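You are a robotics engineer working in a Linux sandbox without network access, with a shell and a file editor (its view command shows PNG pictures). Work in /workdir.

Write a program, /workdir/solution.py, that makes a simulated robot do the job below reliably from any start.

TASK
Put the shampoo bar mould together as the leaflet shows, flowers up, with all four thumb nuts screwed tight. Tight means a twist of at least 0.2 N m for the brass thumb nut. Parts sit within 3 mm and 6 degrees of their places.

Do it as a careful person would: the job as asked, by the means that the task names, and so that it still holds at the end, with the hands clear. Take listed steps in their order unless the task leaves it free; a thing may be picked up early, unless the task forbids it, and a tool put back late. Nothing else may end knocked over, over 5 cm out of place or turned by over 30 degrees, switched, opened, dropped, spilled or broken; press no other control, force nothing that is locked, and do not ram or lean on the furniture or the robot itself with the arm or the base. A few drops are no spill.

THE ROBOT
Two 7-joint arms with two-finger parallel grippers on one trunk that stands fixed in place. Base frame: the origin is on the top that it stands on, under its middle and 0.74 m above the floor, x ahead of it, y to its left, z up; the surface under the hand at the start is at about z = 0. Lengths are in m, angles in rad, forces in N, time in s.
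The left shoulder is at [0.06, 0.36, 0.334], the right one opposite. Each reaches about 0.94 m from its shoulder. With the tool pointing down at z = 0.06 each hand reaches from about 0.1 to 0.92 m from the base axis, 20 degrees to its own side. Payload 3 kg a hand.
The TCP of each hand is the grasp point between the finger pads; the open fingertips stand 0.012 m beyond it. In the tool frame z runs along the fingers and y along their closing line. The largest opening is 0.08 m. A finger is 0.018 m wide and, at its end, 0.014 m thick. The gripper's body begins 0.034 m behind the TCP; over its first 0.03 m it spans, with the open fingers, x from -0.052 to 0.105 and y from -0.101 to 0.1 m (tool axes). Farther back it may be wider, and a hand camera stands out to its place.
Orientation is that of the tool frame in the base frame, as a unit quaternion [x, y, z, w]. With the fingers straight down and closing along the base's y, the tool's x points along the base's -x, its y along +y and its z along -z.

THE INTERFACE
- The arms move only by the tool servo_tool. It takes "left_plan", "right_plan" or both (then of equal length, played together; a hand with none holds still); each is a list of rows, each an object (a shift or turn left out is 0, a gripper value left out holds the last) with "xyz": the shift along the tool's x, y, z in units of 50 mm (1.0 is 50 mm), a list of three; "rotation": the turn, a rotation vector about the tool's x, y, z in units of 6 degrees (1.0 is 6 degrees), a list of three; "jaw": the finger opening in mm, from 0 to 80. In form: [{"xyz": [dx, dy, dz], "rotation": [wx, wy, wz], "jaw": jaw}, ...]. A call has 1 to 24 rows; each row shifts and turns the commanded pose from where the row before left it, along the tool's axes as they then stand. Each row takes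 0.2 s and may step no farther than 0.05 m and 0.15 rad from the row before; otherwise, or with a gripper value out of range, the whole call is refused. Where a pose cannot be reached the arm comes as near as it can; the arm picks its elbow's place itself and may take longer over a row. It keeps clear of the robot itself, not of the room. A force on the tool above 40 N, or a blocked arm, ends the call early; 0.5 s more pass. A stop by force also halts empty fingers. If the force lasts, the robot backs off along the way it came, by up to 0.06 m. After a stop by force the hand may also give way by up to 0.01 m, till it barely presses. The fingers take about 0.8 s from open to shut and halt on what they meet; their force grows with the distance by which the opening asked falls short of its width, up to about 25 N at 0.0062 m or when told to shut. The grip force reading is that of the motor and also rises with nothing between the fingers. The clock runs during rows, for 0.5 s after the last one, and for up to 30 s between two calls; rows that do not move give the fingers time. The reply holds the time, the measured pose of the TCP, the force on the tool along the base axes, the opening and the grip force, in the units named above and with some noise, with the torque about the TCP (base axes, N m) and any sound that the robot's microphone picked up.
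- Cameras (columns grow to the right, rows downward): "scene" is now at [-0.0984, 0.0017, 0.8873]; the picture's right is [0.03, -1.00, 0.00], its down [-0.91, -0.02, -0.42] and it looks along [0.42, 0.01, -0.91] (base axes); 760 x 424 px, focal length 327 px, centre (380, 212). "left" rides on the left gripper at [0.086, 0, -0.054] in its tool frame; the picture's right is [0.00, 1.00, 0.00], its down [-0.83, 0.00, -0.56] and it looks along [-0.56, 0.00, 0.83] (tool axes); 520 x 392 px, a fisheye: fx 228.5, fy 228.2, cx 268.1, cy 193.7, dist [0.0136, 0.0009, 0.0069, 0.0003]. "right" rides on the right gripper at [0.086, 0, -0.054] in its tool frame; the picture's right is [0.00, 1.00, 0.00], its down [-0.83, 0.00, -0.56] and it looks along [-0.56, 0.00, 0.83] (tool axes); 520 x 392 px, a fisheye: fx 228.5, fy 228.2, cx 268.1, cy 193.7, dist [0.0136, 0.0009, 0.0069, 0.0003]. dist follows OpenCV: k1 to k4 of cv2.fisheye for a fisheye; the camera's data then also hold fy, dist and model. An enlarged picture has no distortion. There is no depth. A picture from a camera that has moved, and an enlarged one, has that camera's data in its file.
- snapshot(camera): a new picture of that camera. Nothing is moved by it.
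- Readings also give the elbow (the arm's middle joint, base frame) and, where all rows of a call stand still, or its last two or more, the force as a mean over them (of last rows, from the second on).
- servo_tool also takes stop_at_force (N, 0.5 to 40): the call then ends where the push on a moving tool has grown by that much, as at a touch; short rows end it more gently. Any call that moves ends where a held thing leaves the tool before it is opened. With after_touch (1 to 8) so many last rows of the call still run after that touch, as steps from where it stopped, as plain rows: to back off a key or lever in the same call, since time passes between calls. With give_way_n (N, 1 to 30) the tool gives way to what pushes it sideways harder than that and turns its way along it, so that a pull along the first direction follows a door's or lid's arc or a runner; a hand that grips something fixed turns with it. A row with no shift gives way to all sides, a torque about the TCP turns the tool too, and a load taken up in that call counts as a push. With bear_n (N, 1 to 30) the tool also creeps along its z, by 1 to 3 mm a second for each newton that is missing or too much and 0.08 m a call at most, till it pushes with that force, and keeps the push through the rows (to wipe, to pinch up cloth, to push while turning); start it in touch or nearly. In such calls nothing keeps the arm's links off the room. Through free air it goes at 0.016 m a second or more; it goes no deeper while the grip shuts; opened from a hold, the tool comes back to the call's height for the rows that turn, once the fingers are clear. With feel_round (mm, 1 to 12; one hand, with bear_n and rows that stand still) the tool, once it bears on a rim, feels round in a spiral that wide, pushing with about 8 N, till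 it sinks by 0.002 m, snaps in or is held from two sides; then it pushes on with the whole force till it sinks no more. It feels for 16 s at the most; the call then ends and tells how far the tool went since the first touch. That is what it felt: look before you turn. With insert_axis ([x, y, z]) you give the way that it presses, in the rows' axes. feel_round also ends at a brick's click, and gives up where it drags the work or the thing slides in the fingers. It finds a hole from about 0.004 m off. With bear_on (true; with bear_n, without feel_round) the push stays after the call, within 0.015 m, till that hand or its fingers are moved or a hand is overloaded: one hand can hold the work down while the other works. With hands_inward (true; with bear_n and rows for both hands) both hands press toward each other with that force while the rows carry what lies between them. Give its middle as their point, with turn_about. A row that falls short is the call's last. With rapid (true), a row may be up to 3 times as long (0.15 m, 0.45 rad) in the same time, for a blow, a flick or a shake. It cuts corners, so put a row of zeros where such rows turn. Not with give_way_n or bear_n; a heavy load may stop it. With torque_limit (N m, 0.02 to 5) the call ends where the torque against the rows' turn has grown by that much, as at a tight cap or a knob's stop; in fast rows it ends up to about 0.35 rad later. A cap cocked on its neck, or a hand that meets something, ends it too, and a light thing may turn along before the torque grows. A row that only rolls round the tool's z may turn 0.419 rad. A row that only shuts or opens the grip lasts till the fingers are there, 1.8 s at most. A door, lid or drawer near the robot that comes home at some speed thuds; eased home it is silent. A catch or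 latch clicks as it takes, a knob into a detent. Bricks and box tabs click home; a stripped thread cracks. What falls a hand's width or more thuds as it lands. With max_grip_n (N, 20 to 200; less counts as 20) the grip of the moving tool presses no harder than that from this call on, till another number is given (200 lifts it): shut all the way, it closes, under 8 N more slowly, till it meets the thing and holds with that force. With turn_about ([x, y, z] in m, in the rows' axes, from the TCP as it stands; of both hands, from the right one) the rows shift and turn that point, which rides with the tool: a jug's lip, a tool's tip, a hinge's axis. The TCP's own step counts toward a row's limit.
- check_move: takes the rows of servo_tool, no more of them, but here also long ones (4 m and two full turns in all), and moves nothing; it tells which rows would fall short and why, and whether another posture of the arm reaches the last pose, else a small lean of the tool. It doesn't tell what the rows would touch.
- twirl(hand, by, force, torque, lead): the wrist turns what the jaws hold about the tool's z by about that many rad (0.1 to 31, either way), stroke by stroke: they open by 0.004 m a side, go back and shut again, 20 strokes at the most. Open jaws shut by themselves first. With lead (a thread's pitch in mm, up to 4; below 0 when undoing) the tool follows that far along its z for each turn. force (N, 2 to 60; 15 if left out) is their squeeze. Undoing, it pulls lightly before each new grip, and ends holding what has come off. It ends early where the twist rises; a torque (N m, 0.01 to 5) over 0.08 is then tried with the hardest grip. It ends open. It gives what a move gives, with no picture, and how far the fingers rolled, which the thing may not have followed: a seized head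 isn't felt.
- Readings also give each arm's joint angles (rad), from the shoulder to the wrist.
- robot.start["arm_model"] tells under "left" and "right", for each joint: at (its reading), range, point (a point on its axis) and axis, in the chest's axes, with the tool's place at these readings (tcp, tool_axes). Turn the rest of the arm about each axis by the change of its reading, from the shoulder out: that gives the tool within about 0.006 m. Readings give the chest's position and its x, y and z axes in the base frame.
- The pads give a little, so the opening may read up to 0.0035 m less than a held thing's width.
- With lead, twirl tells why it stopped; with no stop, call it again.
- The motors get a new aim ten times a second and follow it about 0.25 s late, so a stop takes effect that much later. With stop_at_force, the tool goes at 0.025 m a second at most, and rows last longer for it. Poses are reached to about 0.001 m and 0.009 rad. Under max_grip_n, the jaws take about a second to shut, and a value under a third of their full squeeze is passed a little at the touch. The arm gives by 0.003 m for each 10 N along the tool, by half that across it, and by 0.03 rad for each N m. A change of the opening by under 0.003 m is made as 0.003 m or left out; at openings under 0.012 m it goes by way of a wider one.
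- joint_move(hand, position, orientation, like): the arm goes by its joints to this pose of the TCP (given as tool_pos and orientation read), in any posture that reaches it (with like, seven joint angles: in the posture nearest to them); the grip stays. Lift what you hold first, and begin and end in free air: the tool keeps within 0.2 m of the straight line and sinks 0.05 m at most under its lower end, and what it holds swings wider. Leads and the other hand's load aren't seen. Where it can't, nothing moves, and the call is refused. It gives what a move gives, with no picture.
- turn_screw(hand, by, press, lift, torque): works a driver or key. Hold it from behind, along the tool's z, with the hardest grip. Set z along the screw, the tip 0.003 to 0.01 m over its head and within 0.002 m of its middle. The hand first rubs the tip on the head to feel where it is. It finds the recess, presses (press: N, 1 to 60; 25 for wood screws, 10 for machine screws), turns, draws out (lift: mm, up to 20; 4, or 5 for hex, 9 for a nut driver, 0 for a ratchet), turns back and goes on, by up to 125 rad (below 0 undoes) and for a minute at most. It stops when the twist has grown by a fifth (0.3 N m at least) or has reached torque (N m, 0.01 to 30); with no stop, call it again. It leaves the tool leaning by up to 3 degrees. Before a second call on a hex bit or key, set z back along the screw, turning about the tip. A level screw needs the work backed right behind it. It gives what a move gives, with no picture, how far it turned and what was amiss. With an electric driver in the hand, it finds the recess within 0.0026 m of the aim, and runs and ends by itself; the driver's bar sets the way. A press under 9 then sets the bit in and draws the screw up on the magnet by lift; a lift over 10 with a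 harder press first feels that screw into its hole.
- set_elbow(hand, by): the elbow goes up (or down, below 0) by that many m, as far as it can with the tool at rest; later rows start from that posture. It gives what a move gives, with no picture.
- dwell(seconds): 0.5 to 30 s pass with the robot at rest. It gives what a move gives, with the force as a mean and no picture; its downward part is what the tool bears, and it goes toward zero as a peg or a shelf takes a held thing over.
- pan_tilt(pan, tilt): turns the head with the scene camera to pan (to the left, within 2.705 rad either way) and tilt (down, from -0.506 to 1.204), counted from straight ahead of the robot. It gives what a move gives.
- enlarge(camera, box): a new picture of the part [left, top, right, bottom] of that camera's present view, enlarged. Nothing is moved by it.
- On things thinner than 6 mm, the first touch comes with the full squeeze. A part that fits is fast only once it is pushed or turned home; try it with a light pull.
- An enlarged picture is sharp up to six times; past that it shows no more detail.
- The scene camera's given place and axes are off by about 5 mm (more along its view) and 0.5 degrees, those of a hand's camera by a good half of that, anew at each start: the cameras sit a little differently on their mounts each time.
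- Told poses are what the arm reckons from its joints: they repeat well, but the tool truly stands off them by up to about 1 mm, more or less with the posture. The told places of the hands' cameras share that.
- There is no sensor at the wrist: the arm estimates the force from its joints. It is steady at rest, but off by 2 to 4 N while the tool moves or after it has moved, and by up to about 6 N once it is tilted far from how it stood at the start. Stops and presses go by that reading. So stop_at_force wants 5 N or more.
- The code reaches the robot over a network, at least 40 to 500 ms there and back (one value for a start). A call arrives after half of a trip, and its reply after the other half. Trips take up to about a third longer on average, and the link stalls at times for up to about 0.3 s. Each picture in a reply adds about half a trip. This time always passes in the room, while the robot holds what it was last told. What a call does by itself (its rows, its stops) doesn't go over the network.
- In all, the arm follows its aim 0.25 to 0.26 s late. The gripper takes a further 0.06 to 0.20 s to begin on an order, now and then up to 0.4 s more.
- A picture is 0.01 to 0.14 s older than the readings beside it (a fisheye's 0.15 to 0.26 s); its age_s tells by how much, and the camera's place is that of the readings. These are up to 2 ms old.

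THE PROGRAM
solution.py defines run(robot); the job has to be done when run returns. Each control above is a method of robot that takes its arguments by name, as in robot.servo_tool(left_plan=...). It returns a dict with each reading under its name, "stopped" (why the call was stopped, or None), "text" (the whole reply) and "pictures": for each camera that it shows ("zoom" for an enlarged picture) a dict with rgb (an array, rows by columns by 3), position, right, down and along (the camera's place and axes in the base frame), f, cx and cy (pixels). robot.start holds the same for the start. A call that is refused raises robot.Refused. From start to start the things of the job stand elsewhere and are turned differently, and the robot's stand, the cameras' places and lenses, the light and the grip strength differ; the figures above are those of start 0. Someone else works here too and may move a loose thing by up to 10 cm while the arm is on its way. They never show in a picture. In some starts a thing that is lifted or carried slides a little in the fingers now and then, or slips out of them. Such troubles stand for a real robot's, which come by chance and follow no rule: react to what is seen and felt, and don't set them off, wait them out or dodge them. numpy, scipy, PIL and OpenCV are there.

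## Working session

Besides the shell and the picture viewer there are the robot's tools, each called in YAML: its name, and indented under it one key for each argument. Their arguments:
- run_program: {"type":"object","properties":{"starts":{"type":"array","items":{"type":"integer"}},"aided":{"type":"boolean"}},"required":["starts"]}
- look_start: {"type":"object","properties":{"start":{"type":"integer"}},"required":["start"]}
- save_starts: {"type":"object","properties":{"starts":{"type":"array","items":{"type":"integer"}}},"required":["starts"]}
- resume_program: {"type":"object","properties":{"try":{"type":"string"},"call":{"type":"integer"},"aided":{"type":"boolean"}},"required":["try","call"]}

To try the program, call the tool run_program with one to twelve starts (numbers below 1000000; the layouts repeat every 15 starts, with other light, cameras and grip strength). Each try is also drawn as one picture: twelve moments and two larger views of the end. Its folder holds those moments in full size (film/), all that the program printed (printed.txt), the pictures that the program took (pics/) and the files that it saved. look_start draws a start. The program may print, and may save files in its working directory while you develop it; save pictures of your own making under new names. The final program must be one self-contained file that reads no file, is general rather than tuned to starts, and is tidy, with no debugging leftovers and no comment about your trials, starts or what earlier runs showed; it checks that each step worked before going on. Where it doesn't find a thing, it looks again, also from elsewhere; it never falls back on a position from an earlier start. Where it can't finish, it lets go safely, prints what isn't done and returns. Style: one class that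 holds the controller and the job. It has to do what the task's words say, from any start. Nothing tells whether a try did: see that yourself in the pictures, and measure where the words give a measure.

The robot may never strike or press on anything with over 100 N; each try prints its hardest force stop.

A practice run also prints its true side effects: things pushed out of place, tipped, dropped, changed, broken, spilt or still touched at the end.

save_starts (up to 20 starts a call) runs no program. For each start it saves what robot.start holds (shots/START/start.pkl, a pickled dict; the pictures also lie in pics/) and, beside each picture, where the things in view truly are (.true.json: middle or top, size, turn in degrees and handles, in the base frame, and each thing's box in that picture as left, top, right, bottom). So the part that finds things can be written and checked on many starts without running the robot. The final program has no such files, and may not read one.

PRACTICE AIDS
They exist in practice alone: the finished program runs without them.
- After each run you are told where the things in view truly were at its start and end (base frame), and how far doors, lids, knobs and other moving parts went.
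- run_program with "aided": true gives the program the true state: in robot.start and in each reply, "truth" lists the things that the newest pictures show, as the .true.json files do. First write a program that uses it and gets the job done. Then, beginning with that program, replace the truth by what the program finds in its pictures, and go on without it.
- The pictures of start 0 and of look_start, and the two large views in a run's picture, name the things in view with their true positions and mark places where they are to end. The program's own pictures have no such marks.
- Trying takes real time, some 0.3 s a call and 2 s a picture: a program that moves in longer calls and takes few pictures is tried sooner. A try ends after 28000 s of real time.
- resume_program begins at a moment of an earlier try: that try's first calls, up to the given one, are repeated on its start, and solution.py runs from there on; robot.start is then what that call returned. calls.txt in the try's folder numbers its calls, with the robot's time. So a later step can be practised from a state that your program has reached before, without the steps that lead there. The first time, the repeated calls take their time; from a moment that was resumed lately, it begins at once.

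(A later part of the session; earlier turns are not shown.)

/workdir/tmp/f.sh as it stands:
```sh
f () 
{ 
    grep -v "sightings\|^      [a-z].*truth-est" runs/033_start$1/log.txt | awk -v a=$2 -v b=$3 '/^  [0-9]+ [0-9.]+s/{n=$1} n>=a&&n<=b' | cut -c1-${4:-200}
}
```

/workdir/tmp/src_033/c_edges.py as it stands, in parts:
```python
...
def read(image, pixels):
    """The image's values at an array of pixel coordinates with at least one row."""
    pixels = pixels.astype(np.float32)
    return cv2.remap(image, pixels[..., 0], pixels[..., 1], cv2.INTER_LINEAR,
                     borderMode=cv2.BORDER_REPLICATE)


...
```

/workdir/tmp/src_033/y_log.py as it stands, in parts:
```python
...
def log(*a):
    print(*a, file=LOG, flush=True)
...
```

```bash
cd /workdir; sed -n 843,990p runs/033_start194/log.txt | grep -v "rated\|joint\|servo" | cut -c1-200
```

```text
TAKE thumb nut [ 201.8 -153.3    1.7   -0.1  -19.1   -0.1] left grip [ 3.1  0.  18.9  0.  15.   0. ] roll 0 cost 5.7 open 40/40 drop 0.0 goal [367.9 -29.9  10.2 135.2 -19.1  -0.1]
    fit#411 v129 measure_loose thumb nut [ 201.6 -152.6    1.5   -0.6  -19.1   -0.3] d [-0.1  0.8 -0.2 -0.2  0.  -0.5] sup 0.84 sure 0.82 n 49 truth-est [-1.3  0.5  0.9] yaw -89.4 tilt 15
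    fit#412 v129 measure_loose thumb nut [ 206.3 -152.2    4.    -0.1  -40.8   -0. ] d [-2.7  1.2 -0.8 -0.  -0.3 -0. ] sup 0.83 sure 0.81 n 47 truth-est [-3.7  0.2 -0.3] yaw -89.9 tilt 15
    fit#413 v129 measure_loose thumb nut [ 196.5 -152.2    0.    -0.1   -0.1    0. ] d [ 2.   1.1  0.   0.  -0.1  0. ] sup 0.65 sure 0.64 n 46 truth-est [1.5 0.2 2. ] yaw -89.9 tilt 15
    fit#414 v129 measure_loose thumb nut [ 143.8 -198.2    0.1    0.    -0.1   -0.1] d [-0.6  0.9  0.1 -0.1 -0.1 -0. ] sup 0.82 sure 0.80 n 51 truth-est [ 0.2  0.2 -0.1] yaw 68.0 tilt 0
    fit#415 v130 measure_loose thumb nut [ 202.3 -152.2    0.9   -0.6  -18.8   -0.4] d [ 0.7  0.3 -0.6 -0.2  0.2 -0.1] sup 0.90 sure 0.90 n 49 truth-est [-2.1  0.2  1.5] yaw -89.4 tilt 15
    fit#416 v130 measure_loose thumb nut [ 202.4 -152.2    0.8   -0.6  -18.8   -0.4] d [ 0.8  0.4 -0.7 -0.1  0.3 -0.1] sup 0.90 sure 0.90 n 49 truth-est [-2.1  0.1  1.6] yaw -89.4 tilt 15
    fit#417 v130 measure_loose thumb nut [ 206.7 -152.1    3.3   -0.6  -40.8    0. ] d [-2.2  0.5 -1.5  0.  -0.2  0. ] sup 0.64 sure 0.58 n 46 truth-est [-4.1  0.   0.4] yaw -89.4 tilt 15
    fit#418 v130 measure_loose thumb nut [ 197.2 -152.     0.2   -0.6   -0.     0. ] d [ 2.8  0.5  0.2  0.  -0.  -0. ] sup 0.50 sure 0.42 n 49 truth-est [0.8 0.  1.8] yaw -89.4 tilt 15
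TAKE thumb nut [ 202.3 -152.2    0.9   -0.6  -18.8   -0.4] left grip [ 3.   0.8 18.9 15.  15.   0. ] roll 0 cost 4.2 open 40/40 drop 0.0 goal [ 367.9  -29.9   10.2 -179.8  -18.8   -0.4]
    fit#419 v131 measure_loose thumb nut [ 202.4 -152.     0.1   -0.9  -18.6   -0.6] d [ 0.1  0.2 -0.8 -0.1  0.2 -0.4] sup 0.88 sure 0.88 n 49 truth-est [-2.2 -0.1  2.3] yaw -89.1 tilt 15
    fit#420 v131 measure_loose thumb nut [ 203.6 -153.2    6.    -0.5  -40.5    0.1] d [-6.  -1.1  0.4  0.   0.   0.1] sup 0.76 sure 0.75 n 47 truth-est [-1.1  1.2 -2.4] yaw -89.5 tilt 15
    fit#421 v131 measure_loose thumb nut [ 196.9 -151.9    0.    -0.6   -0.1    0. ] d [ 1.8  0.3  0.   0.  -0.1  0. ] sup 0.64 sure 0.61 n 47 truth-est [ 1.1 -0.1  2. ] yaw -89.4 tilt 15
    fit#422 v131 measure_loose thumb nut [ 143.9 -197.8    0.2    0.    -0.1   -0.1] d [ 0.1  0.4  0.1 -0.  -0.1  0. ] sup 0.75 sure 0.72 n 50 truth-est [ 0.1 -0.2 -0.2] yaw 68.0 tilt 0
    fit#423 v132 measure_loose thumb nut [ 202.9 -152.    -0.2   -0.9  -18.4   -0.6] d [ 0.4 -0.  -0.3 -0.   0.3 -0. ] sup 0.85 sure 0.84 n 51 truth-est [-2.7 -0.1  2.5] yaw -89.1 tilt 15
    fit#424 v132 measure_loose thumb nut [ 202.9 -152.    -0.1   -0.9  -18.4   -0.6] d [ 0.4 -0.  -0.2 -0.   0.3 -0. ] sup 0.85 sure 0.84 n 51 truth-est [-2.7 -0.1  2.5] yaw -89.1 tilt 15
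    fit#425 v132 measure_loose thumb nut [ 205.9 -152.2    3.7   -0.8  -40.9   -0.2] d [-3.8 -0.3 -2.  -0.1 -0.4 -0. ] sup 0.62 sure 0.55 n 48 truth-est [-3.3  0.1  0. ] yaw -89.2 tilt 15
    fit#426 v132 measure_loose thumb nut [ 197.1 -152.     0.1   -0.9   -0.1    0. ] d [ 1.9 -0.1  0.1  0.  -0.1 -0. ] sup 0.43 sure 0.36 n 50 truth-est [0.9 0.  1.9] yaw -89.1 tilt 15
TAKE thumb nut [ 143.9 -197.8    0.2    0.    -0.1   -0.1] left grip [  0.    0.   14.5 -90.    0.    0. ] roll 0 cost 4.8 open 40/40 drop 0.0 goal [438.5  90.3  86.8  18.1  -0.2  -0.1]
    fit#427 v133 measure_loose thumb nut [ 143.7 -198.1    0.3    0.    -0.2   -0.1] d [-0.2 -0.3  0.  -0.  -0.   0. ] sup 0.73 sure 0.66 n 47 truth-est [ 0.3  0.1 -0.3] yaw 68.0 tilt 0
    fit#442 v133 measure_loose thumb nut [ 202.1 -153.1   -0.1   -0.9  -18.4   -0.6] d [-0.7 -1.   0.  -0.  -0.1  0. ] sup 0.72 sure 0.72 n 48 truth-est [-1.9  0.9  2.5] yaw -89.1 tilt 15
    fit#443 v133 measure_loose thumb nut [ 205.2 -152.2    5.7   -0.9  -40.1   -0.5] d [-5.  -0.3 -0.  -0.4  0.4 -0.3] sup 0.79 sure 0.77 n 50 truth-est [-2.7  0.1 -2. ] yaw -89.1 tilt 15
    fit#444 v133 measure_loose thumb nut [ 197.2 -152.4    0.    -0.9   -0.1    0. ] d [ 1.5 -0.5  0.   0.  -0.1 -0. ] sup 0.64 sure 0.62 n 51 truth-est [0.8 0.4 2. ] yaw -89.1 tilt 15
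TAKE thumb nut [ 205.2 -152.2    5.7   -0.9  -40.1   -0.5] left grip [ 6.9  0.  17.5  0.  35.   0. ] roll 0 cost 6.1 open 40/40 drop 0.0 goal [367.9 -29.9  12.2 135.2 -40.1  -0.5]
    fit#445 v134 measure_loose thumb nut [ 205.6 -152.4    5.1   -0.9  -40.4   -0.5] d [ 0.4 -0.2 -0.6  0.  -0.2  0. ] sup 0.78 sure 0.76 n 46 truth-est [-3.1  0.3 -1.4] yaw -89.1 tilt 15
    fit#446 v134 measure_loose thumb nut [ 202.  -152.3    0.8   -1.1  -18.8   -0.1] d [-1.  -0.2 -0.8 -0.1  0.2 -0.3] sup 0.86 sure 0.84 n 48 truth-est [-1.7  0.3  1.5] yaw -88.9 tilt 15
    fit#447 v134 measure_loose thumb nut [ 196.8 -152.1    0.    -0.9   -0.1    0. ] d [ 1.1 -0.   0.   0.  -0.1 -0. ] sup 0.63 sure 0.60 n 46 truth-est [1.2 0.1 2. ] yaw -89.1 tilt 15
    fit#448 v134 measure_loose thumb nut [ 143.8 -198.     0.4    0.    -0.2   -0.2] d [ 0.1  0.1  0.1 -0.1 -0.  -0. ] sup 0.82 sure 0.78 n 50 truth-est [ 0.2 -0.  -0.4] yaw 68.0 tilt 0
TAKE thumb nut [ 143.8 -198.     0.4    0.    -0.2   -0.2] left grip [   0.     0.    14.5 -150.     0.     0. ] roll 0 cost 7.3 open 40/40 drop 0.0 goal [438.5  90.3  86.8 108.1   0.1  -0.2]
    fit#449 v135 measure_loose thumb nut [ 143.6 -198.     0.4    0.    -0.2   -0.2] d [-0.2  0.   0.   0.   0.   0. ] sup 0.73 sure 0.66 n 48 truth-est [ 0.4 -0.  -0.4] yaw 68.0 tilt 0
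    fit#459 v135 measure_loose thumb nut [ 200.7 -152.2    1.    -1.1  -18.6   -0.1] d [-1.3  0.2  0.1 -0.   0.3 -0. ] sup 0.66 sure 0.62 n 51 truth-est [-0.4  0.1  1.4] yaw -88.9 tilt 15
    fit#460 v135 measure_loose thumb nut [ 209.8 -152.8    5.7   -1.2  -41.    -0.3] d [ 0.5 -0.5 -0.  -0.2 -0.4 -0.2] sup 0.43 sure 0.43 n 50 truth-est [-7.2  0.7 -2. ] yaw -88.8 tilt 15
    fit#461 v135 measure_loose thumb nut [ 196.  -152.    -0.1   -1.1   -0.    -0. ] d [ 1.3  0.3 -0.1 -0.  -0.   0. ] sup 0.79 sure 0.77 n 49 truth-est [ 2.  -0.   2.1] yaw -88.9 tilt 15
TAKE thumb nut [ 196.  -152.    -0.1   -1.1   -0.    -0. ] left grip [ 0.   0.  14.5  0.   0.   0. ] roll 0 cost 0.1 open 40/40 drop 0.0 goal [438.5  90.3  86.8 -71.9  -0.1   0.2]
    fit#462 v136 measure_loose thumb nut [ 196.9 -151.9   -0.1   -1.1   -0.1    0. ] d [ 0.9  0.1  0.   0.  -0.1 -0. ] sup 0.61 sure 0.56 n 47 truth-est [ 1.1 -0.1  2.1] yaw -88.9 tilt 15
    fit#463 v136 measure_loose thumb nut [ 202.  -152.1    0.6   -1.2  -18.8   -0. ] d [-1.3 -0.1 -1.1 -0.   0.2 -0.1] sup 0.85 sure 0.85 n 49 truth-est [-1.8  0.1  1.8] yaw -88.8 tilt 15
    fit#464 v136 measure_loose thumb nut [ 143.8 -197.8    0.5   -0.    -0.2   -0.2] d [ 0.2  0.2  0.1 -0.1 -0.  -0. ] sup 0.66 sure 0.60 n 51 truth-est [ 0.2 -0.2 -0.5] yaw 68.0 tilt 0
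TAKE thumb nut [ 143.8 -197.8    0.5   -0.    -0.2   -0.2] left grip [  0.    0.   14.5 -90.    0.    0. ] roll 0 cost 4.8 open 40/40 drop 0.0 goal [438.5  90.3  86.8  18.1  -0.2  -0.1]
    fit#465 v137 measure_loose thumb nut [ 143.9 -197.6    0.5    0.    -0.2   -0.2] d [ 0.   0.2  0.   0.  -0.   0. ] sup 0.73 sure 0.64 n 46 truth-est [ 0.2 -0.4 -0.5] yaw 68.0 tilt 0
    fit#480 v137 measure_loose thumb nut [ 201.9 -152.7    0.7   -1.3  -18.9   -0.1] d [-0.1 -0.6  0.1 -0.1 -0.1 -0.1] sup 0.69 sure 0.69 n 49 truth-est [-1.6  0.7  1.7] yaw -88.7 tilt 15
    fit#481 v137 measure_loose thumb nut [ 205.1 -152.2    5.7   -1.3  -40.1   -0.6] d [-4.2 -0.1  0.  -0.4  0.4 -0.4] sup 0.75 sure 0.72 n 50 truth-est [-2.6  0.  -2.1] yaw -88.7 tilt 15
    fit#482 v137 measure_loose thumb nut [ 197.2 -152.4    0.    -1.2   -0.     0. ] d [ 2.4 -0.3  0.   0.  -0.  -0. ] sup 0.63 sure 0.61 n 51 truth-est [0.8 0.4 2. ] yaw -88.8 tilt 15
    fit#483 v138 measure_loose thumb nut [ 143.7 -197.8    0.5    0.    -0.2   -0.2] d [-0.1 -0.2  0.   0.  -0.   0. ] sup 0.79 sure 0.74 n 50 truth-est [ 0.3 -0.2 -0.5] yaw 68.0 tilt 0
    fit#484 v138 measure_loose thumb nut [ 143.7 -197.8    0.5    0.    -0.2   -0.2] d [-0.2 -0.2  0.   0.   0.   0. ] sup 0.79 sure 0.74 n 50 truth-est [ 0.3 -0.2 -0.5] yaw 68.0 tilt 0
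TAKE thumb nut [ 143.7 -197.8    0.5    0.    -0.2   -0.2] left grip [   0.     0.    14.5 -150.     0.     0. ] roll 0 cost 7.3 open 40/40 drop 0.0 goal [438.5  90.3  86.8 108.1   0.1  -0.2]
    fit#498 v139 measure_loose thumb nut [ 143.6 -198.1    0.6    0.    -0.2   -0.2] d [-0.1 -0.2  0.   0.   0.   0. ] sup 0.75 sure 0.69 n 48 truth-est [ 0.4  0.1 -0.6] yaw 68.0 tilt 0
    fit#509 v139 measure_loose thumb nut [ 209.8 -153.3    5.9   -1.2  -40.6   -0.6] d [ 4.7 -0.9  0.1  0.  -0.5  0. ] sup 0.40 sure 0.41 n 49 truth-est [-7.3  1.1 -2.2] yaw -88.8 tilt 15
    fit#510 v139 measure_loose thumb nut [ 200.8 -152.3    1.6   -1.2  -18.8    0. ] d [-2.1 -0.3 -0.   0.   0.2  0. ] sup 0.71 sure 0.69 n 50 truth-est [-0.6  0.3  0.7] yaw -88.8 tilt 15
    fit#511 v139 measure_loose thumb nut [ 196.1 -152.2   -0.1   -1.3   -0.    -0. ] d [ 0.5 -0.1 -0.1 -0.  -0.   0. ] sup 0.80 sure 0.78 n 48 truth-est [1.9 0.2 2.1] yaw -88.7 tilt 15
TAKE thumb nut [ 196.1 -152.2   -0.1   -1.3   -0.    -0. ] left grip [ 0.   0.  14.5  0.   0.   0. ] roll 0 cost 0.1 open 40/40 drop 0.0 goal [438.5  90.3  86.8 -71.9  -0.1   0.2]
    fit#512 v140 measure_loose thumb nut [ 196.9 -152.3   -0.1   -1.3   -0.1   -0. ] d [ 0.8 -0.1  0.  -0.  -0.1  0. ] sup 0.62 sure 0.61 n 47 truth-est [1.1 0.3 2.1] yaw -88.7 tilt 15
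    fit#513 v140 measure_loose thumb nut [ 202.2 -152.3    0.3   -1.2  -18.7    0. ] d [-1.2 -0.1 -1.4  0.   0.3  0. ] sup 0.86 sure 0.86 n 49 truth-est [-2.   0.3  2.1] yaw -88.8 tilt 15
    fit#514 v140 measure_loose thumb nut [ 143.9 -198.1    0.6    0.    -0.3   -0.2] d [ 0.3  0.   0.1 -0.1 -0.  -0. ] sup 0.74 sure 0.68 n 51 truth-est [ 0.1  0.  -0.6] yaw 68.0 tilt 0
MISHAP there is no room to grip the thumb nut [([0.203, 0.174, 0.093], 126.0, 0), ([0.198, -0.152, 0.009], 90.0, 15), ([0.144, -0.198, 0.007], 68.0, 0), ([0.249, 0.029, 0.093], -143.0, 0)]
```

```bash
cd /workdir; . tmp/f.sh; for r in runs/033*; do echo $r; grep -B3 "MISHAP the hand was held up on\|MISHAP the arm" $r/log.txt | grep "STOP\||" | cut -c1-230; done; f 181 296 372 200 | grep -v "rated\|measure_base\|measure_loose\|sightings" | awk '!/measure_held/ || (++k%3==1)' | head -70
```

```text
runs/033_start181
runs/033_start182
  171 288.0s servo r [437.6 110.1 211.   89.8  -0.1  -6.6] w 0.0 F [-0.1  0.1 -2.7] T [0.01, -0.33, -0.06]  STOP stopped in row 3 (right hand): the held thing left the tool; the commanded pose is now the measured one
      | heard: thud
runs/033_start183
      | right hand out of reach, approached as far as the arm can: row 3 (row 3: the arm would meet the other arm; short by 0.034 m and 0.0 rad)
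  465 909.7s servo l [ 270.8 -283.4   83.  -179.9  -14.8    0.1] w 0.0 F [ 0.7 -2.2 -1.1] T [0.29, 0.26, -0.02]  STOP stopped in row 2 (left hand): the held thing left the tool; the commanded pose is now the measured one
runs/033_start184
      | right hand out of reach, approached as far as the arm can: row 6 (row 6: the arm would meet the robot's body; short by 0.004 m and 0.0 rad)
runs/033_start186
runs/033_start187
runs/033_start188
runs/033_start189
  147 222.5s servo l [381.4 418.1 112.6  -0.   -0.3   0.2] w 0.0 F [ 1.4 -0.2 -1.5] T [-0.1, 0.06, 0.07]  STOP stopped in row 2 (left hand): the held thing left the tool; the commanded pose is now the measured one
  352 510.4s servo l [ 304.2 -322.9   34.1  -89.8    0.1    0.2] w 0.0 F [1.1 0.  0.2] T [-0.06, 0.07, -0.07]  STOP stopped in row 1 (left hand): the held thing left the tool; the commanded pose is now the measured one
runs/033_start191
  188 284.3s servo l [ 410.  -207.    97.3  179.7    0.5    0.3] w 0.0 F [ 0.8 -0.7  1.2] T [0.06, -0.07, -0.12]  STOP stopped in row 2 (left hand): the held thing left the tool; the commanded pose is now the measured one
  247 367.2s servo l [487.1 495.   46.  -18.9  11.1  -0.1] w 0.0 F [-1.1 -1.1  1.6] T [0.07, -0.17, -0.01]  STOP stopped in row 1 (left hand): the held thing left the tool; the commanded pose is now the measured one
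  510 835.3s joint l [309.9 -68.6 216.8  26.6   0.3  -0.4] w 0.0 F [-0.9 -1.6  2.8] T [0.27, -0.06, -0.16] {'unlike': [0.63, 0.3, -0.06, -0.36, 0.01, 0.06, -0.42]} STOP stopped (left hand): the held thing left the tool; the comman
      | heard: thud / stopped (left hand): the held thing left the tool; the commanded pose is now the measured one
runs/033_start192
runs/033_start193
runs/033_start194
  297 475.9s servo l [ 294.5   10.4  123.6 -173.2    0.1    0. ] w 19.7 F [-0.4  0.6 -3.2] T [-0.07, 0.01, -0.33]  
  298 477.0s servo l [ 294.5   10.3  123.3 -173.2    0.1    0. ] w 19.7 F [-0.3  0.7 -3.2] T [-0.06, 0.02, -0.32]  
    fit#400 v93 measure_held clamp bar [ 295.1   11.   106.  -173.3    0.     0. ] d [ 0.6 -0.7  0.3 -0.  -0.1  0.1] sup 0.89 sure 0.86 n 147 truth-est [-0.1 -1.  -0. ] yaw 0.3 tilt 2
  300 478.7s servo l [ 294.8   10.4  120.9 -173.2    0.1    0.9] w 19.7 F [-1.   0.5 -2.2] T [-0.06, 0.0, -0.14]  
  301 480.4s servo l [ 294.8    9.7  115.2 -173.2    0.1    0.8] w 19.7 F [-2.5  1.5  1.4] T [-0.17, -0.26, 0.13] {'stop_at_force': 8} STOP stopped in row 5 (left hand): the force on the tool changed 
    fit#404 v94 measure_held clamp bar [ 295.3   10.2   97.9 -173.3   -0.     0.8] d [ 0.6 -0.6  0.3 -0.  -0.   0.1] sup 0.89 sure 0.88 n 148 truth-est [-0.3 -1.3  0.1] yaw 0.3 tilt 3
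  303 482.0s servo l [ 294.7    9.8  123.4 -173.2   -0.     0.8] w 19.7 F [-1.5  1.1 -3.3] T [-0.13, -0.03, -0.25]  
  304 483.1s servo l [ 295.3   10.5  122.7 -173.3    0.1   -0.1] w 19.7 F [-1.8 -0.7 -2.8] T [0.07, -0.01, -0.13]  
    fit#408 v95 measure_held clamp bar [ 295.9   11.2  105.4 -173.3    0.1   -0. ] d [ 0.6 -0.7  0.3 -0.  -0.   0.1] sup 0.90 sure 0.86 n 147 truth-est [ 0.1 -1.2  0.6] yaw 0.3 tilt 2
  306 484.7s servo l [ 295.6   10.3  120.3 -173.2    0.    -0.6] w 19.7 F [-2.7  0.7 -0.8] T [-0.02, -0.09, 0.01]  
  307 486.8s servo l [ 295.6   10.3  115.2 -173.2    0.1   -0.5] w 19.7 F [-1.9  0.4 -1.3] T [0.01, -0.27, 0.04] {'stop_at_force': 8} STOP stopped in row 7 (left hand): the force on the tool changed b
    fit#412 v96 measure_held clamp bar [ 296.1   11.2   98.1 -173.3   -0.    -0.5] d [ 0.6 -0.6  0.1 -0.  -0.2  0. ] sup 0.87 sure 0.80 n 148 truth-est [-0.2 -1.1 -0.1] yaw 0.3 tilt 1
  309 488.3s servo l [ 295.2   10.7  123.2 -173.2    0.    -0.6] w 19.7 F [-1.5 -0.8 -5.2] T [0.29, -0.05, -0.23]  
  310 489.4s servo l [ 295.2   10.2  122.6 -173.2    0.1   -0.1] w 19.7 F [-2.2  0.2 -3.9] T [0.15, -0.11, -0.17]  
    fit#416 v97 measure_held clamp bar [ 295.7   10.9  105.4 -173.3   -0.1   -0. ] d [ 0.6 -0.7  0.2 -0.  -0.2  0.1] sup 0.88 sure 0.83 n 148 truth-est [ 0.2 -0.9  0.6] yaw 0.3 tilt 1
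  312 491.0s servo l [ 295.4   10.1  120.2 -173.3    0.4    1.5] w 19.7 F [-0.9  1.1 -4.1] T [0.02, 0.03, 0.05]  
  313 492.7s servo l [ 295.5   10.2  115.2 -173.3    0.4    1.5] w 19.7 F [-1.2  0.9 -0.3] T [-0.05, -0.1, 0.1] {'stop_at_force': 8} STOP stopped in row 5 (left hand): the force on the tool changed by
    fit#420 v98 measure_held clamp bar [ 296.1   10.5   98.  -173.3    0.     1.5] d [ 0.5 -0.6  0.2  0.  -0.4  0. ] sup 0.87 sure 0.85 n 148 truth-est [-0.1 -0.6 -0. ] yaw 0.3 tilt 3
  315 494.3s servo l [ 295.4   10.2  123.1 -173.3    0.4    1.5] w 19.7 F [-2.4  0.2 -2.8] T [0.0, -0.19, -0.25]  
  316 495.4s servo l [ 295.5   11.   123.4 -173.3    0.6    0.1] w 19.7 F [-1.5 -0.8 -3.8] T [0.09, -0.12, -0.13]  
    fit#424 v99 measure_held clamp bar [ 296.1   11.7  106.2 -173.3    0.1    0.2] d [ 0.5 -0.6  0.2  0.  -0.5 -0. ] sup 0.91 sure 0.87 n 148 truth-est [-0.1 -0.7 -0.2] yaw 0.3 tilt 1
  318 497.0s servo l [ 294.5   10.6  120.  -173.4    0.7   -1.5] w 19.7 F [-1.2  0.5 -1.2] T [-0.06, -0.07, -0.01]  
  319 498.8s servo l [ 294.4   10.7  114.4 -173.1    0.3   -1.4] w 19.7 F [-2.5  0.8 -1.4] T [-0.08, -0.32, 0.1] {'stop_at_force': 8} STOP stopped in row 6 (left hand): the force on the tool changed b
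    fit#428 v100 measure_held clamp bar [ 294.8   11.8   97.3 -173.    -0.5   -1.4] d [ 0.5 -0.6  0.1 -0.  -0.8 -0.1] sup 0.89 sure 0.91 n 148 truth-est [ 0.1 -0.7 -0.3] yaw 0.0 tilt 1
  321 500.4s servo l [ 294.1   11.   122.9 -173.2    0.4   -1.4] w 19.7 F [-3.3 -0.7 -4.5] T [0.14, -0.27, -0.16]  
  322 501.5s servo l [ 295.1   10.2  123.6 -173.7    0.8    0.2] w 19.7 F [-2.6  0.7 -2.3] T [-0.15, -0.15, -0.14]  
    fit#432 v101 measure_held clamp bar [ 295.7   10.9  106.5 -173.6   -0.     0.2] d [ 0.5 -0.7  0.1  0.  -0.8 -0. ] sup 0.88 sure 0.86 n 148 truth-est [ 0.3 -0.9  0.5] yaw -0.4 tilt 1
  324 503.1s servo l [ 295.2   10.1  120.6 -173.7    0.8    0.2] w 19.7 F [-2.3  1.5 -1. ] T [-0.16, -0.27, 0.06]  
  325 505.0s servo l [ 295.2   10.1  115.  -173.7    0.8    0.2] w 19.7 F [-1.7  1.6  0.1] T [-0.08, -0.38, 0.02] {'stop_at_force': 8} STOP stopped in row 6 (left hand): the force on the tool changed 
    fit#436 v102 measure_held clamp bar [ 295.8   10.8   97.9 -173.6   -0.     0.2] d [ 0.4 -0.6  0.1  0.  -0.8 -0. ] sup 0.88 sure 0.87 n 148 truth-est [ 0.2 -0.8  0.1] yaw -0.4 tilt 1
  327 506.5s servo l [ 295.1    9.9  123.7 -173.5    0.8    0.5] w 19.7 F [-1.3 -0.6 -3. ] T [-0.02, -0.21, -0.22]  
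  328 507.6s servo l [ 295.2    9.9  122.9 -173.3    0.8   -0.1] w 19.7 F [-1.9  0.5 -2.6] T [-0.12, -0.25, -0.2]  
    fit#440 v103 measure_held clamp bar [ 295.8   10.6  105.8 -173.4    0.     0. ] d [ 0.5 -0.7  0.1  0.  -0.8  0. ] sup 0.90 sure 0.85 n 148 truth-est [ 0.2 -0.6  0.2] yaw 0.4 tilt 1
  330 509.3s servo l [ 295.1    9.8  119.6 -173.3    0.8   -0.1] w 19.7 F [-2.3  1.3 -1.1] T [-0.12, -0.27, -0.02]  
  331 511.1s servo l [ 295.1   10.   115.1 -173.3    0.9   -0.1] w 19.7 F [-2.3  1.7  1.9] T [0.0, -0.37, 0.03] {'stop_at_force': 8} STOP stopped in row 6 (left hand): the force on the tool changed by
    fit#444 v104 measure_held clamp bar [ 295.7   10.7   98.1 -173.4   -0.     0. ] d [ 0.4 -0.6  0.   0.  -0.9 -0. ] sup 0.90 sure 0.88 n 148 truth-est [ 0.3 -0.7 -0.1] yaw 0.4 tilt 0
  333 512.7s servo l [ 295.1   10.   123.4 -173.4    0.9   -0.5] w 19.7 F [-1.7  1.4 -5. ] T [-0.21, -0.1, -0.21]  
  334 513.8s servo l [ 295.1   10.   123.  -173.3    0.9    0.2] w 19.7 F [-1.6  1.3 -3.5] T [-0.22, -0.12, -0.17]  
    fit#448 v105 measure_held clamp bar [ 295.7   10.7  106.  -173.4   -0.     0.1] d [ 0.4 -0.6  0.1  0.  -0.9  0. ] sup 0.90 sure 0.89 n 148 truth-est [ 0.3 -0.7  0. ] yaw 0.4 tilt 0
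  336 515.4s servo l [ 295.3    9.2  120.2 -173.4    1.3    1.1] w 19.7 F [-2.   2.  -2.5] T [-0.31, -0.03, -0.02]  
  337 517.2s servo l [ 295.5    9.2  115.1 -173.3    1.2    1.1] w 19.7 F [-2.9  1.5 -0.6] T [-0.11, -0.3, -0.02] {'stop_at_force': 8} STOP stopped in row 6 (left hand): the force on the tool changed 
    fit#452 v106 measure_held clamp bar [ 296.2    9.6   98.1 -173.4   -0.     1.1] d [ 0.4 -0.6  0.   0.  -1.3  0. ] sup 0.89 sure 0.87 n 149 truth-est [-0.2 -0.7 -0.1] yaw 0.4 tilt 1
  339 518.8s servo l [ 295.4    9.4  122.6 -173.4    1.3    1.1] w 19.7 F [-0.7  0.2 -4.2] T [-0.05, -0.05, -0.24]  
  340 519.9s servo l [ 295.1   10.2  123.1 -173.3    1.4    0.1] w 19.7 F [-1.5 -1.  -4.7] T [0.01, -0.11, -0.16]  
    fit#456 v107 measure_held clamp bar [ 295.7   10.9  106.1 -173.4    0.1    0.1] d [ 0.3 -0.6  0.   0.  -1.3  0. ] sup 0.89 sure 0.84 n 149 truth-est [ 0.3 -0.9 -0.1] yaw 0.4 tilt 0
  342 521.5s servo l [ 294.4   10.2  119.5 -173.4    1.5   -0.9] w 19.7 F [-2.   0.9 -0.6] T [-0.09, -0.16, 0.04]  
  343 523.4s servo l [ 294.7   10.2  114.8 -173.5    1.4   -0.8] w 19.7 F [-1.7 -0.6 -0.5] T [0.11, -0.14, 0.0] {'stop_at_force': 8} STOP stopped in row 6 (left hand): the force on the tool changed by
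    fit#460 v108 measure_held clamp bar [ 295.3   11.2   97.8 -173.4   -0.    -0.9] d [ 0.3 -0.6  0.   0.  -1.5  0. ] sup 0.87 sure 0.87 n 149 truth-est [-0.3 -1.1  0.2] yaw 0.4 tilt 1
  345 524.9s servo l [ 294.5   10.7  123.6 -173.5    1.5   -0.9] w 19.7 F [-0.8 -0.6 -2.6] T [-0.04, -0.01, -0.14]  
MISHAP the clamp bar doesn't go in [([0.295, 0.01, 0.104], -173.0, 1), ([0.272, 0.211, 0.081], -174.0, 0)]
  346 526.0s servo l [ 294.6   10.9  209.2 -173.4    1.4   -1. ] w 19.7 F [-2.4  0.6 -2.2] T [-0.04, -0.23, -0.12]  
  347 529.6s joint l [533.2 386.4 598.7  -2.5   4.6  -8.7] w 19.7 F [-1.7  0.5 -3.4] T [-0.19, -0.32, -0.19]  
    fit#463 v109,110,111,112 find_base base [284.6 110.6   7.7 -83.9  -0.1   0.4] d [ 0.5  0.  -0.5 -0.1 -0.4 -0.5] sup 0.88 sure 0.86 n 2389 truth-est [-0.3  1.4  0.4] yaw 0.9 tilt 0
SURVEY missing []
  353 545.0s joint l [370.3 348.8 210.3  -0.6   1.6  -0. ] w 19.7 F [-1.3  0.  -0.8] T [0.13, -0.02, 0.07]  
  354 546.7s servo l [369.7 348.8  65.1  -0.6   1.6  -0. ] w 19.7 F [-1.1  0.9  0.1] T [-0.01, -0.06, 0.04]  
    fit#585 v113 measure_held clamp bar [369.1 348.4  47.3  -0.6  -0.5  -0. ] d [ 0.1 -0.4  0.8  0.  -2.1  0.1] sup 0.69 sure 0.68 n 150 truth-est [-0.   0.6  0.7] yaw -0.4 tilt 0
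  356 548.2s servo l [370.  348.6  38.3  -0.5   2.2  -0. ] w 19.7 F [-0.9 -1.  -1.3] T [-0.03, 0.09, 0.13]  
  357 549.7s servo l [369.8 348.7  25.6  -0.6   2.2  -0. ] w 19.7 F [-1.3  1.5 -0.2] T [-0.21, -0.05, 0.08] {'stop_at_force': 6} 
  358 551.2s servo l [369.8 348.6  25.7  -0.6   2.2  -0. ] w 33.7 F [-1.5  1.5  0.8] T [-0.22, -0.04, 0.09]  
  359 552.7s servo l [370.4 348.5  85.9  -0.6   2.2  -0. ] w 33.7 F [-1.2 -0.1 -2.7] T [-0.03, 0.11, -0.19]  
TAKE clamp bar [369.4 347.9   8.2  -0.4   0.    0. ] left grip [  0.   0.  17. 180.   0.   0.] roll 0 cost 2.4 open 34/34 drop 0.0 goal [ 294.7   11.1   74.2 -173.9    0.4    0.1]
  360 554.5s servo l [370.1 348.5 210.2  -0.6   1.9  -0. ] w 33.7 F [-0.4  0.2 -2.6] T [-0.03, 0.14, -0.22]  
  361 559.6s joint l [369.4 347.7 210.2 179.5  -0.2   0.2] w 33.7 F [-1.   1.  -0.5] T [0.07, -0.03, -0.02]  
  362 561.3s servo l [369.3 348.   84.7 179.5  -0.3   0.2] w 41.5 F [-2.  -0.3 -1.4] T [-0.07, -0.27, 0.05]  
  364 563.3s servo l [368.8 349.   49.9 179.7   0.2   0.2] w 33.7 F [-1.8 -1.1 -1.8] T [0.0, -0.13, 0.17]  
  366 565.4s servo l [368.9 348.9  24.7 179.7   0.2   0.2] w 33.7 F [-1.1 -0.1 -1.2] T [0.11, -0.13, 0.05] {'stop_at_force': 8} 
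  367 566.5s servo l [368.8 348.8  24.8 179.2   0.2   0.2] w 19.7 F [-1.2  0.   1.2] T [0.12, 0.07, 0.05]  
  368 568.0s servo l [369.  348.3  39.9 179.2   0.2   0.2] w 19.7 F [-0.6 -0.3 -2.5] T [-0.06, -0.11, -0.23] {'stop_at_force': 15} 
  369 569.1s servo l [368.3 349.3  84.9 179.2   0.1   0.2] w 19.7 F [-1.1 -1.7 -3. ] T [0.12, -0.13, -0.15]  
```

```bash
cd /workdir; cat > tmp/ml.py <<'E'
import re,glob,collections,numpy as np
rows=[]
for f in sorted(glob.glob('runs/02[26]_*/log.txt')+glob.glob('runs/033*/log.txt')):
    tgt=None; best={}
    L=open(f).read().split('\n')
    cur=None
    for i,l in enumerate(L):
        m=re.match(r'TAKE (.*?) \[(.*?)\]',l)
        if m: tgt=m.group(1); look=0; lastv=None; tp=np.array(m.group(2).split(),float)[:2]; continue
        m=re.match(r'\s+fit#\d+ v(\d+) measure_loose (.*?) \[(.*?)\] d .*sure ([\d.]+) n (\d+) truth-est \[(.*?)\]',l)
        if m and m.group(2)==tgt:
            p=np.array(m.group(3).split(),float)[:2]
            if np.linalg.norm(p-tp)>22: continue
            v=int(m.group(1))
            if v!=lastv: look+=1; lastv=v
            e=np.linalg.norm(np.array(m.group(6).split(),float)); s=float(m.group(4))
            k=(f[5:17],v)
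            if k not in best or s>best[k][0]: best[k]=(s,e,tgt,look)
    rows+=[(k,*v) for k,v in best.items()]
print(len(rows))
print('right but low'); 
for r in sorted(rows,key=lambda r:r[1]):
    if r[2]<4 and r[1]<0.53 and 'nut' not in r[3]: print(r)
print('nuts right, low',sorted(r[1] for r in rows if r[2]<4 and 'nut' in r[3])[:15])
print('wrong')
for r in sorted(rows,key=lambda r:r[1]):
    if r[2]>=4: print(r[0],r[1],round(r[2]),r[3],r[4])
E
python tmp/ml.py | cut -c1-130
```

```text
1226
right but low
(('033_start183', 28), 0.43, np.float64(1.1224972160321824), 'short wall', 2)
(('022_start161', 45), 0.45, np.float64(1.2206555615733703), 'short wall', 2)
(('033_start183', 78), 0.46, np.float64(0.7810249675906654), 'short wall', 2)
(('033_start183', 67), 0.47, np.float64(0.6782329983125268), 'short wall', 1)
(('033_start183', 68), 0.47, np.float64(0.9110433579144299), 'short wall', 2)
(('026_start168', 36), 0.49, np.float64(1.3114877048604001), 'short wall', 1)
(('033_start183', 109), 0.49, np.float64(0.7071067811865476), 'short divider', 2)
(('033_start187', 68), 0.5, np.float64(1.2328828005937953), 'short divider', 1)
(('033_start193', 64), 0.5, np.float64(2.4289915602982237), 'short divider', 2)
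(('026_start171', 40), 0.51, np.float64(1.3564659966250536), 'short wall', 1)
(('022_start158', 102), 0.52, np.float64(1.2206555615733703), 'short divider', 2)
(('033_start183', 27), 0.52, np.float64(1.3490737563232043), 'short wall', 1)
(('033_start183', 77), 0.52, np.float64(0.9848857801796105), 'short wall', 1)
(('033_start188', 27), 0.52, np.float64(1.0), 'short wall', 1)
nuts right, low [0.37, 0.4, 0.41, 0.41, 0.41, 0.43, 0.44, 0.44, 0.44, 0.45, 0.45, 0.45, 0.45, 0.45, 0.46]
wrong
('026_start178', 104) 0.06 59 thumb nut 1
('022_start152', 16) 0.07 27 flower plate 2
('033_start189', 22) 0.1 90 flower plate 2
('022_start164', 16) 0.12 79 flower plate 2
('026_start168', 114) 0.14 78 thumb nut 1
('022_start161', 16) 0.15 32 flower plate 2
('033_start187', 22) 0.15 67 flower plate 2
('026_start177', 184) 0.26 9 thumb nut 2
('026_start177', 134) 0.3 5 thumb nut 2
('026_start172', 21) 0.31 71 flower plate 1
('026_start177', 133) 0.31 6 thumb nut 1
('033_start188', 77) 0.32 44 clamp bar 1
('026_start177', 178) 0.35 7 thumb nut 2
('026_start177', 183) 0.35 9 thumb nut 1
('026_start177', 177) 0.36 6 thumb nut 1
('026_start177', 175) 0.37 7 thumb nut 2
('026_start172', 98) 0.38 16 fallen flower plate 1
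('033_start188', 149) 0.4 18 thumb nut 2
('026_start177', 174) 0.41 6 thumb nut 1
('026_start177', 173) 0.44 7 thumb nut 1
('033_start188', 146) 0.45 8 thumb nut 1
('033_start188', 148) 0.48 19 thumb nut 1
('033_start188', 147) 0.49 22 thumb nut 1
('026_start177', 127) 0.51 4 thumb nut 1
('026_start177', 128) 0.56 5 thumb nut 2
('026_start172', 93) 0.62 16 fallen flower plate 1
('022_start163', 96) 0.64 7 long divider 3
('026_start172', 92) 0.68 9 flower plate 1
('022_start161', 122) 0.7 5 thumb nut 1
('022_start163', 87) 0.71 6 long divider 3
('022_start161', 123) 0.74 5 thumb nut 2
('022_start163', 95) 0.84 6 long divider 2
('022_start163', 86) 0.88 6 long divider 2
```

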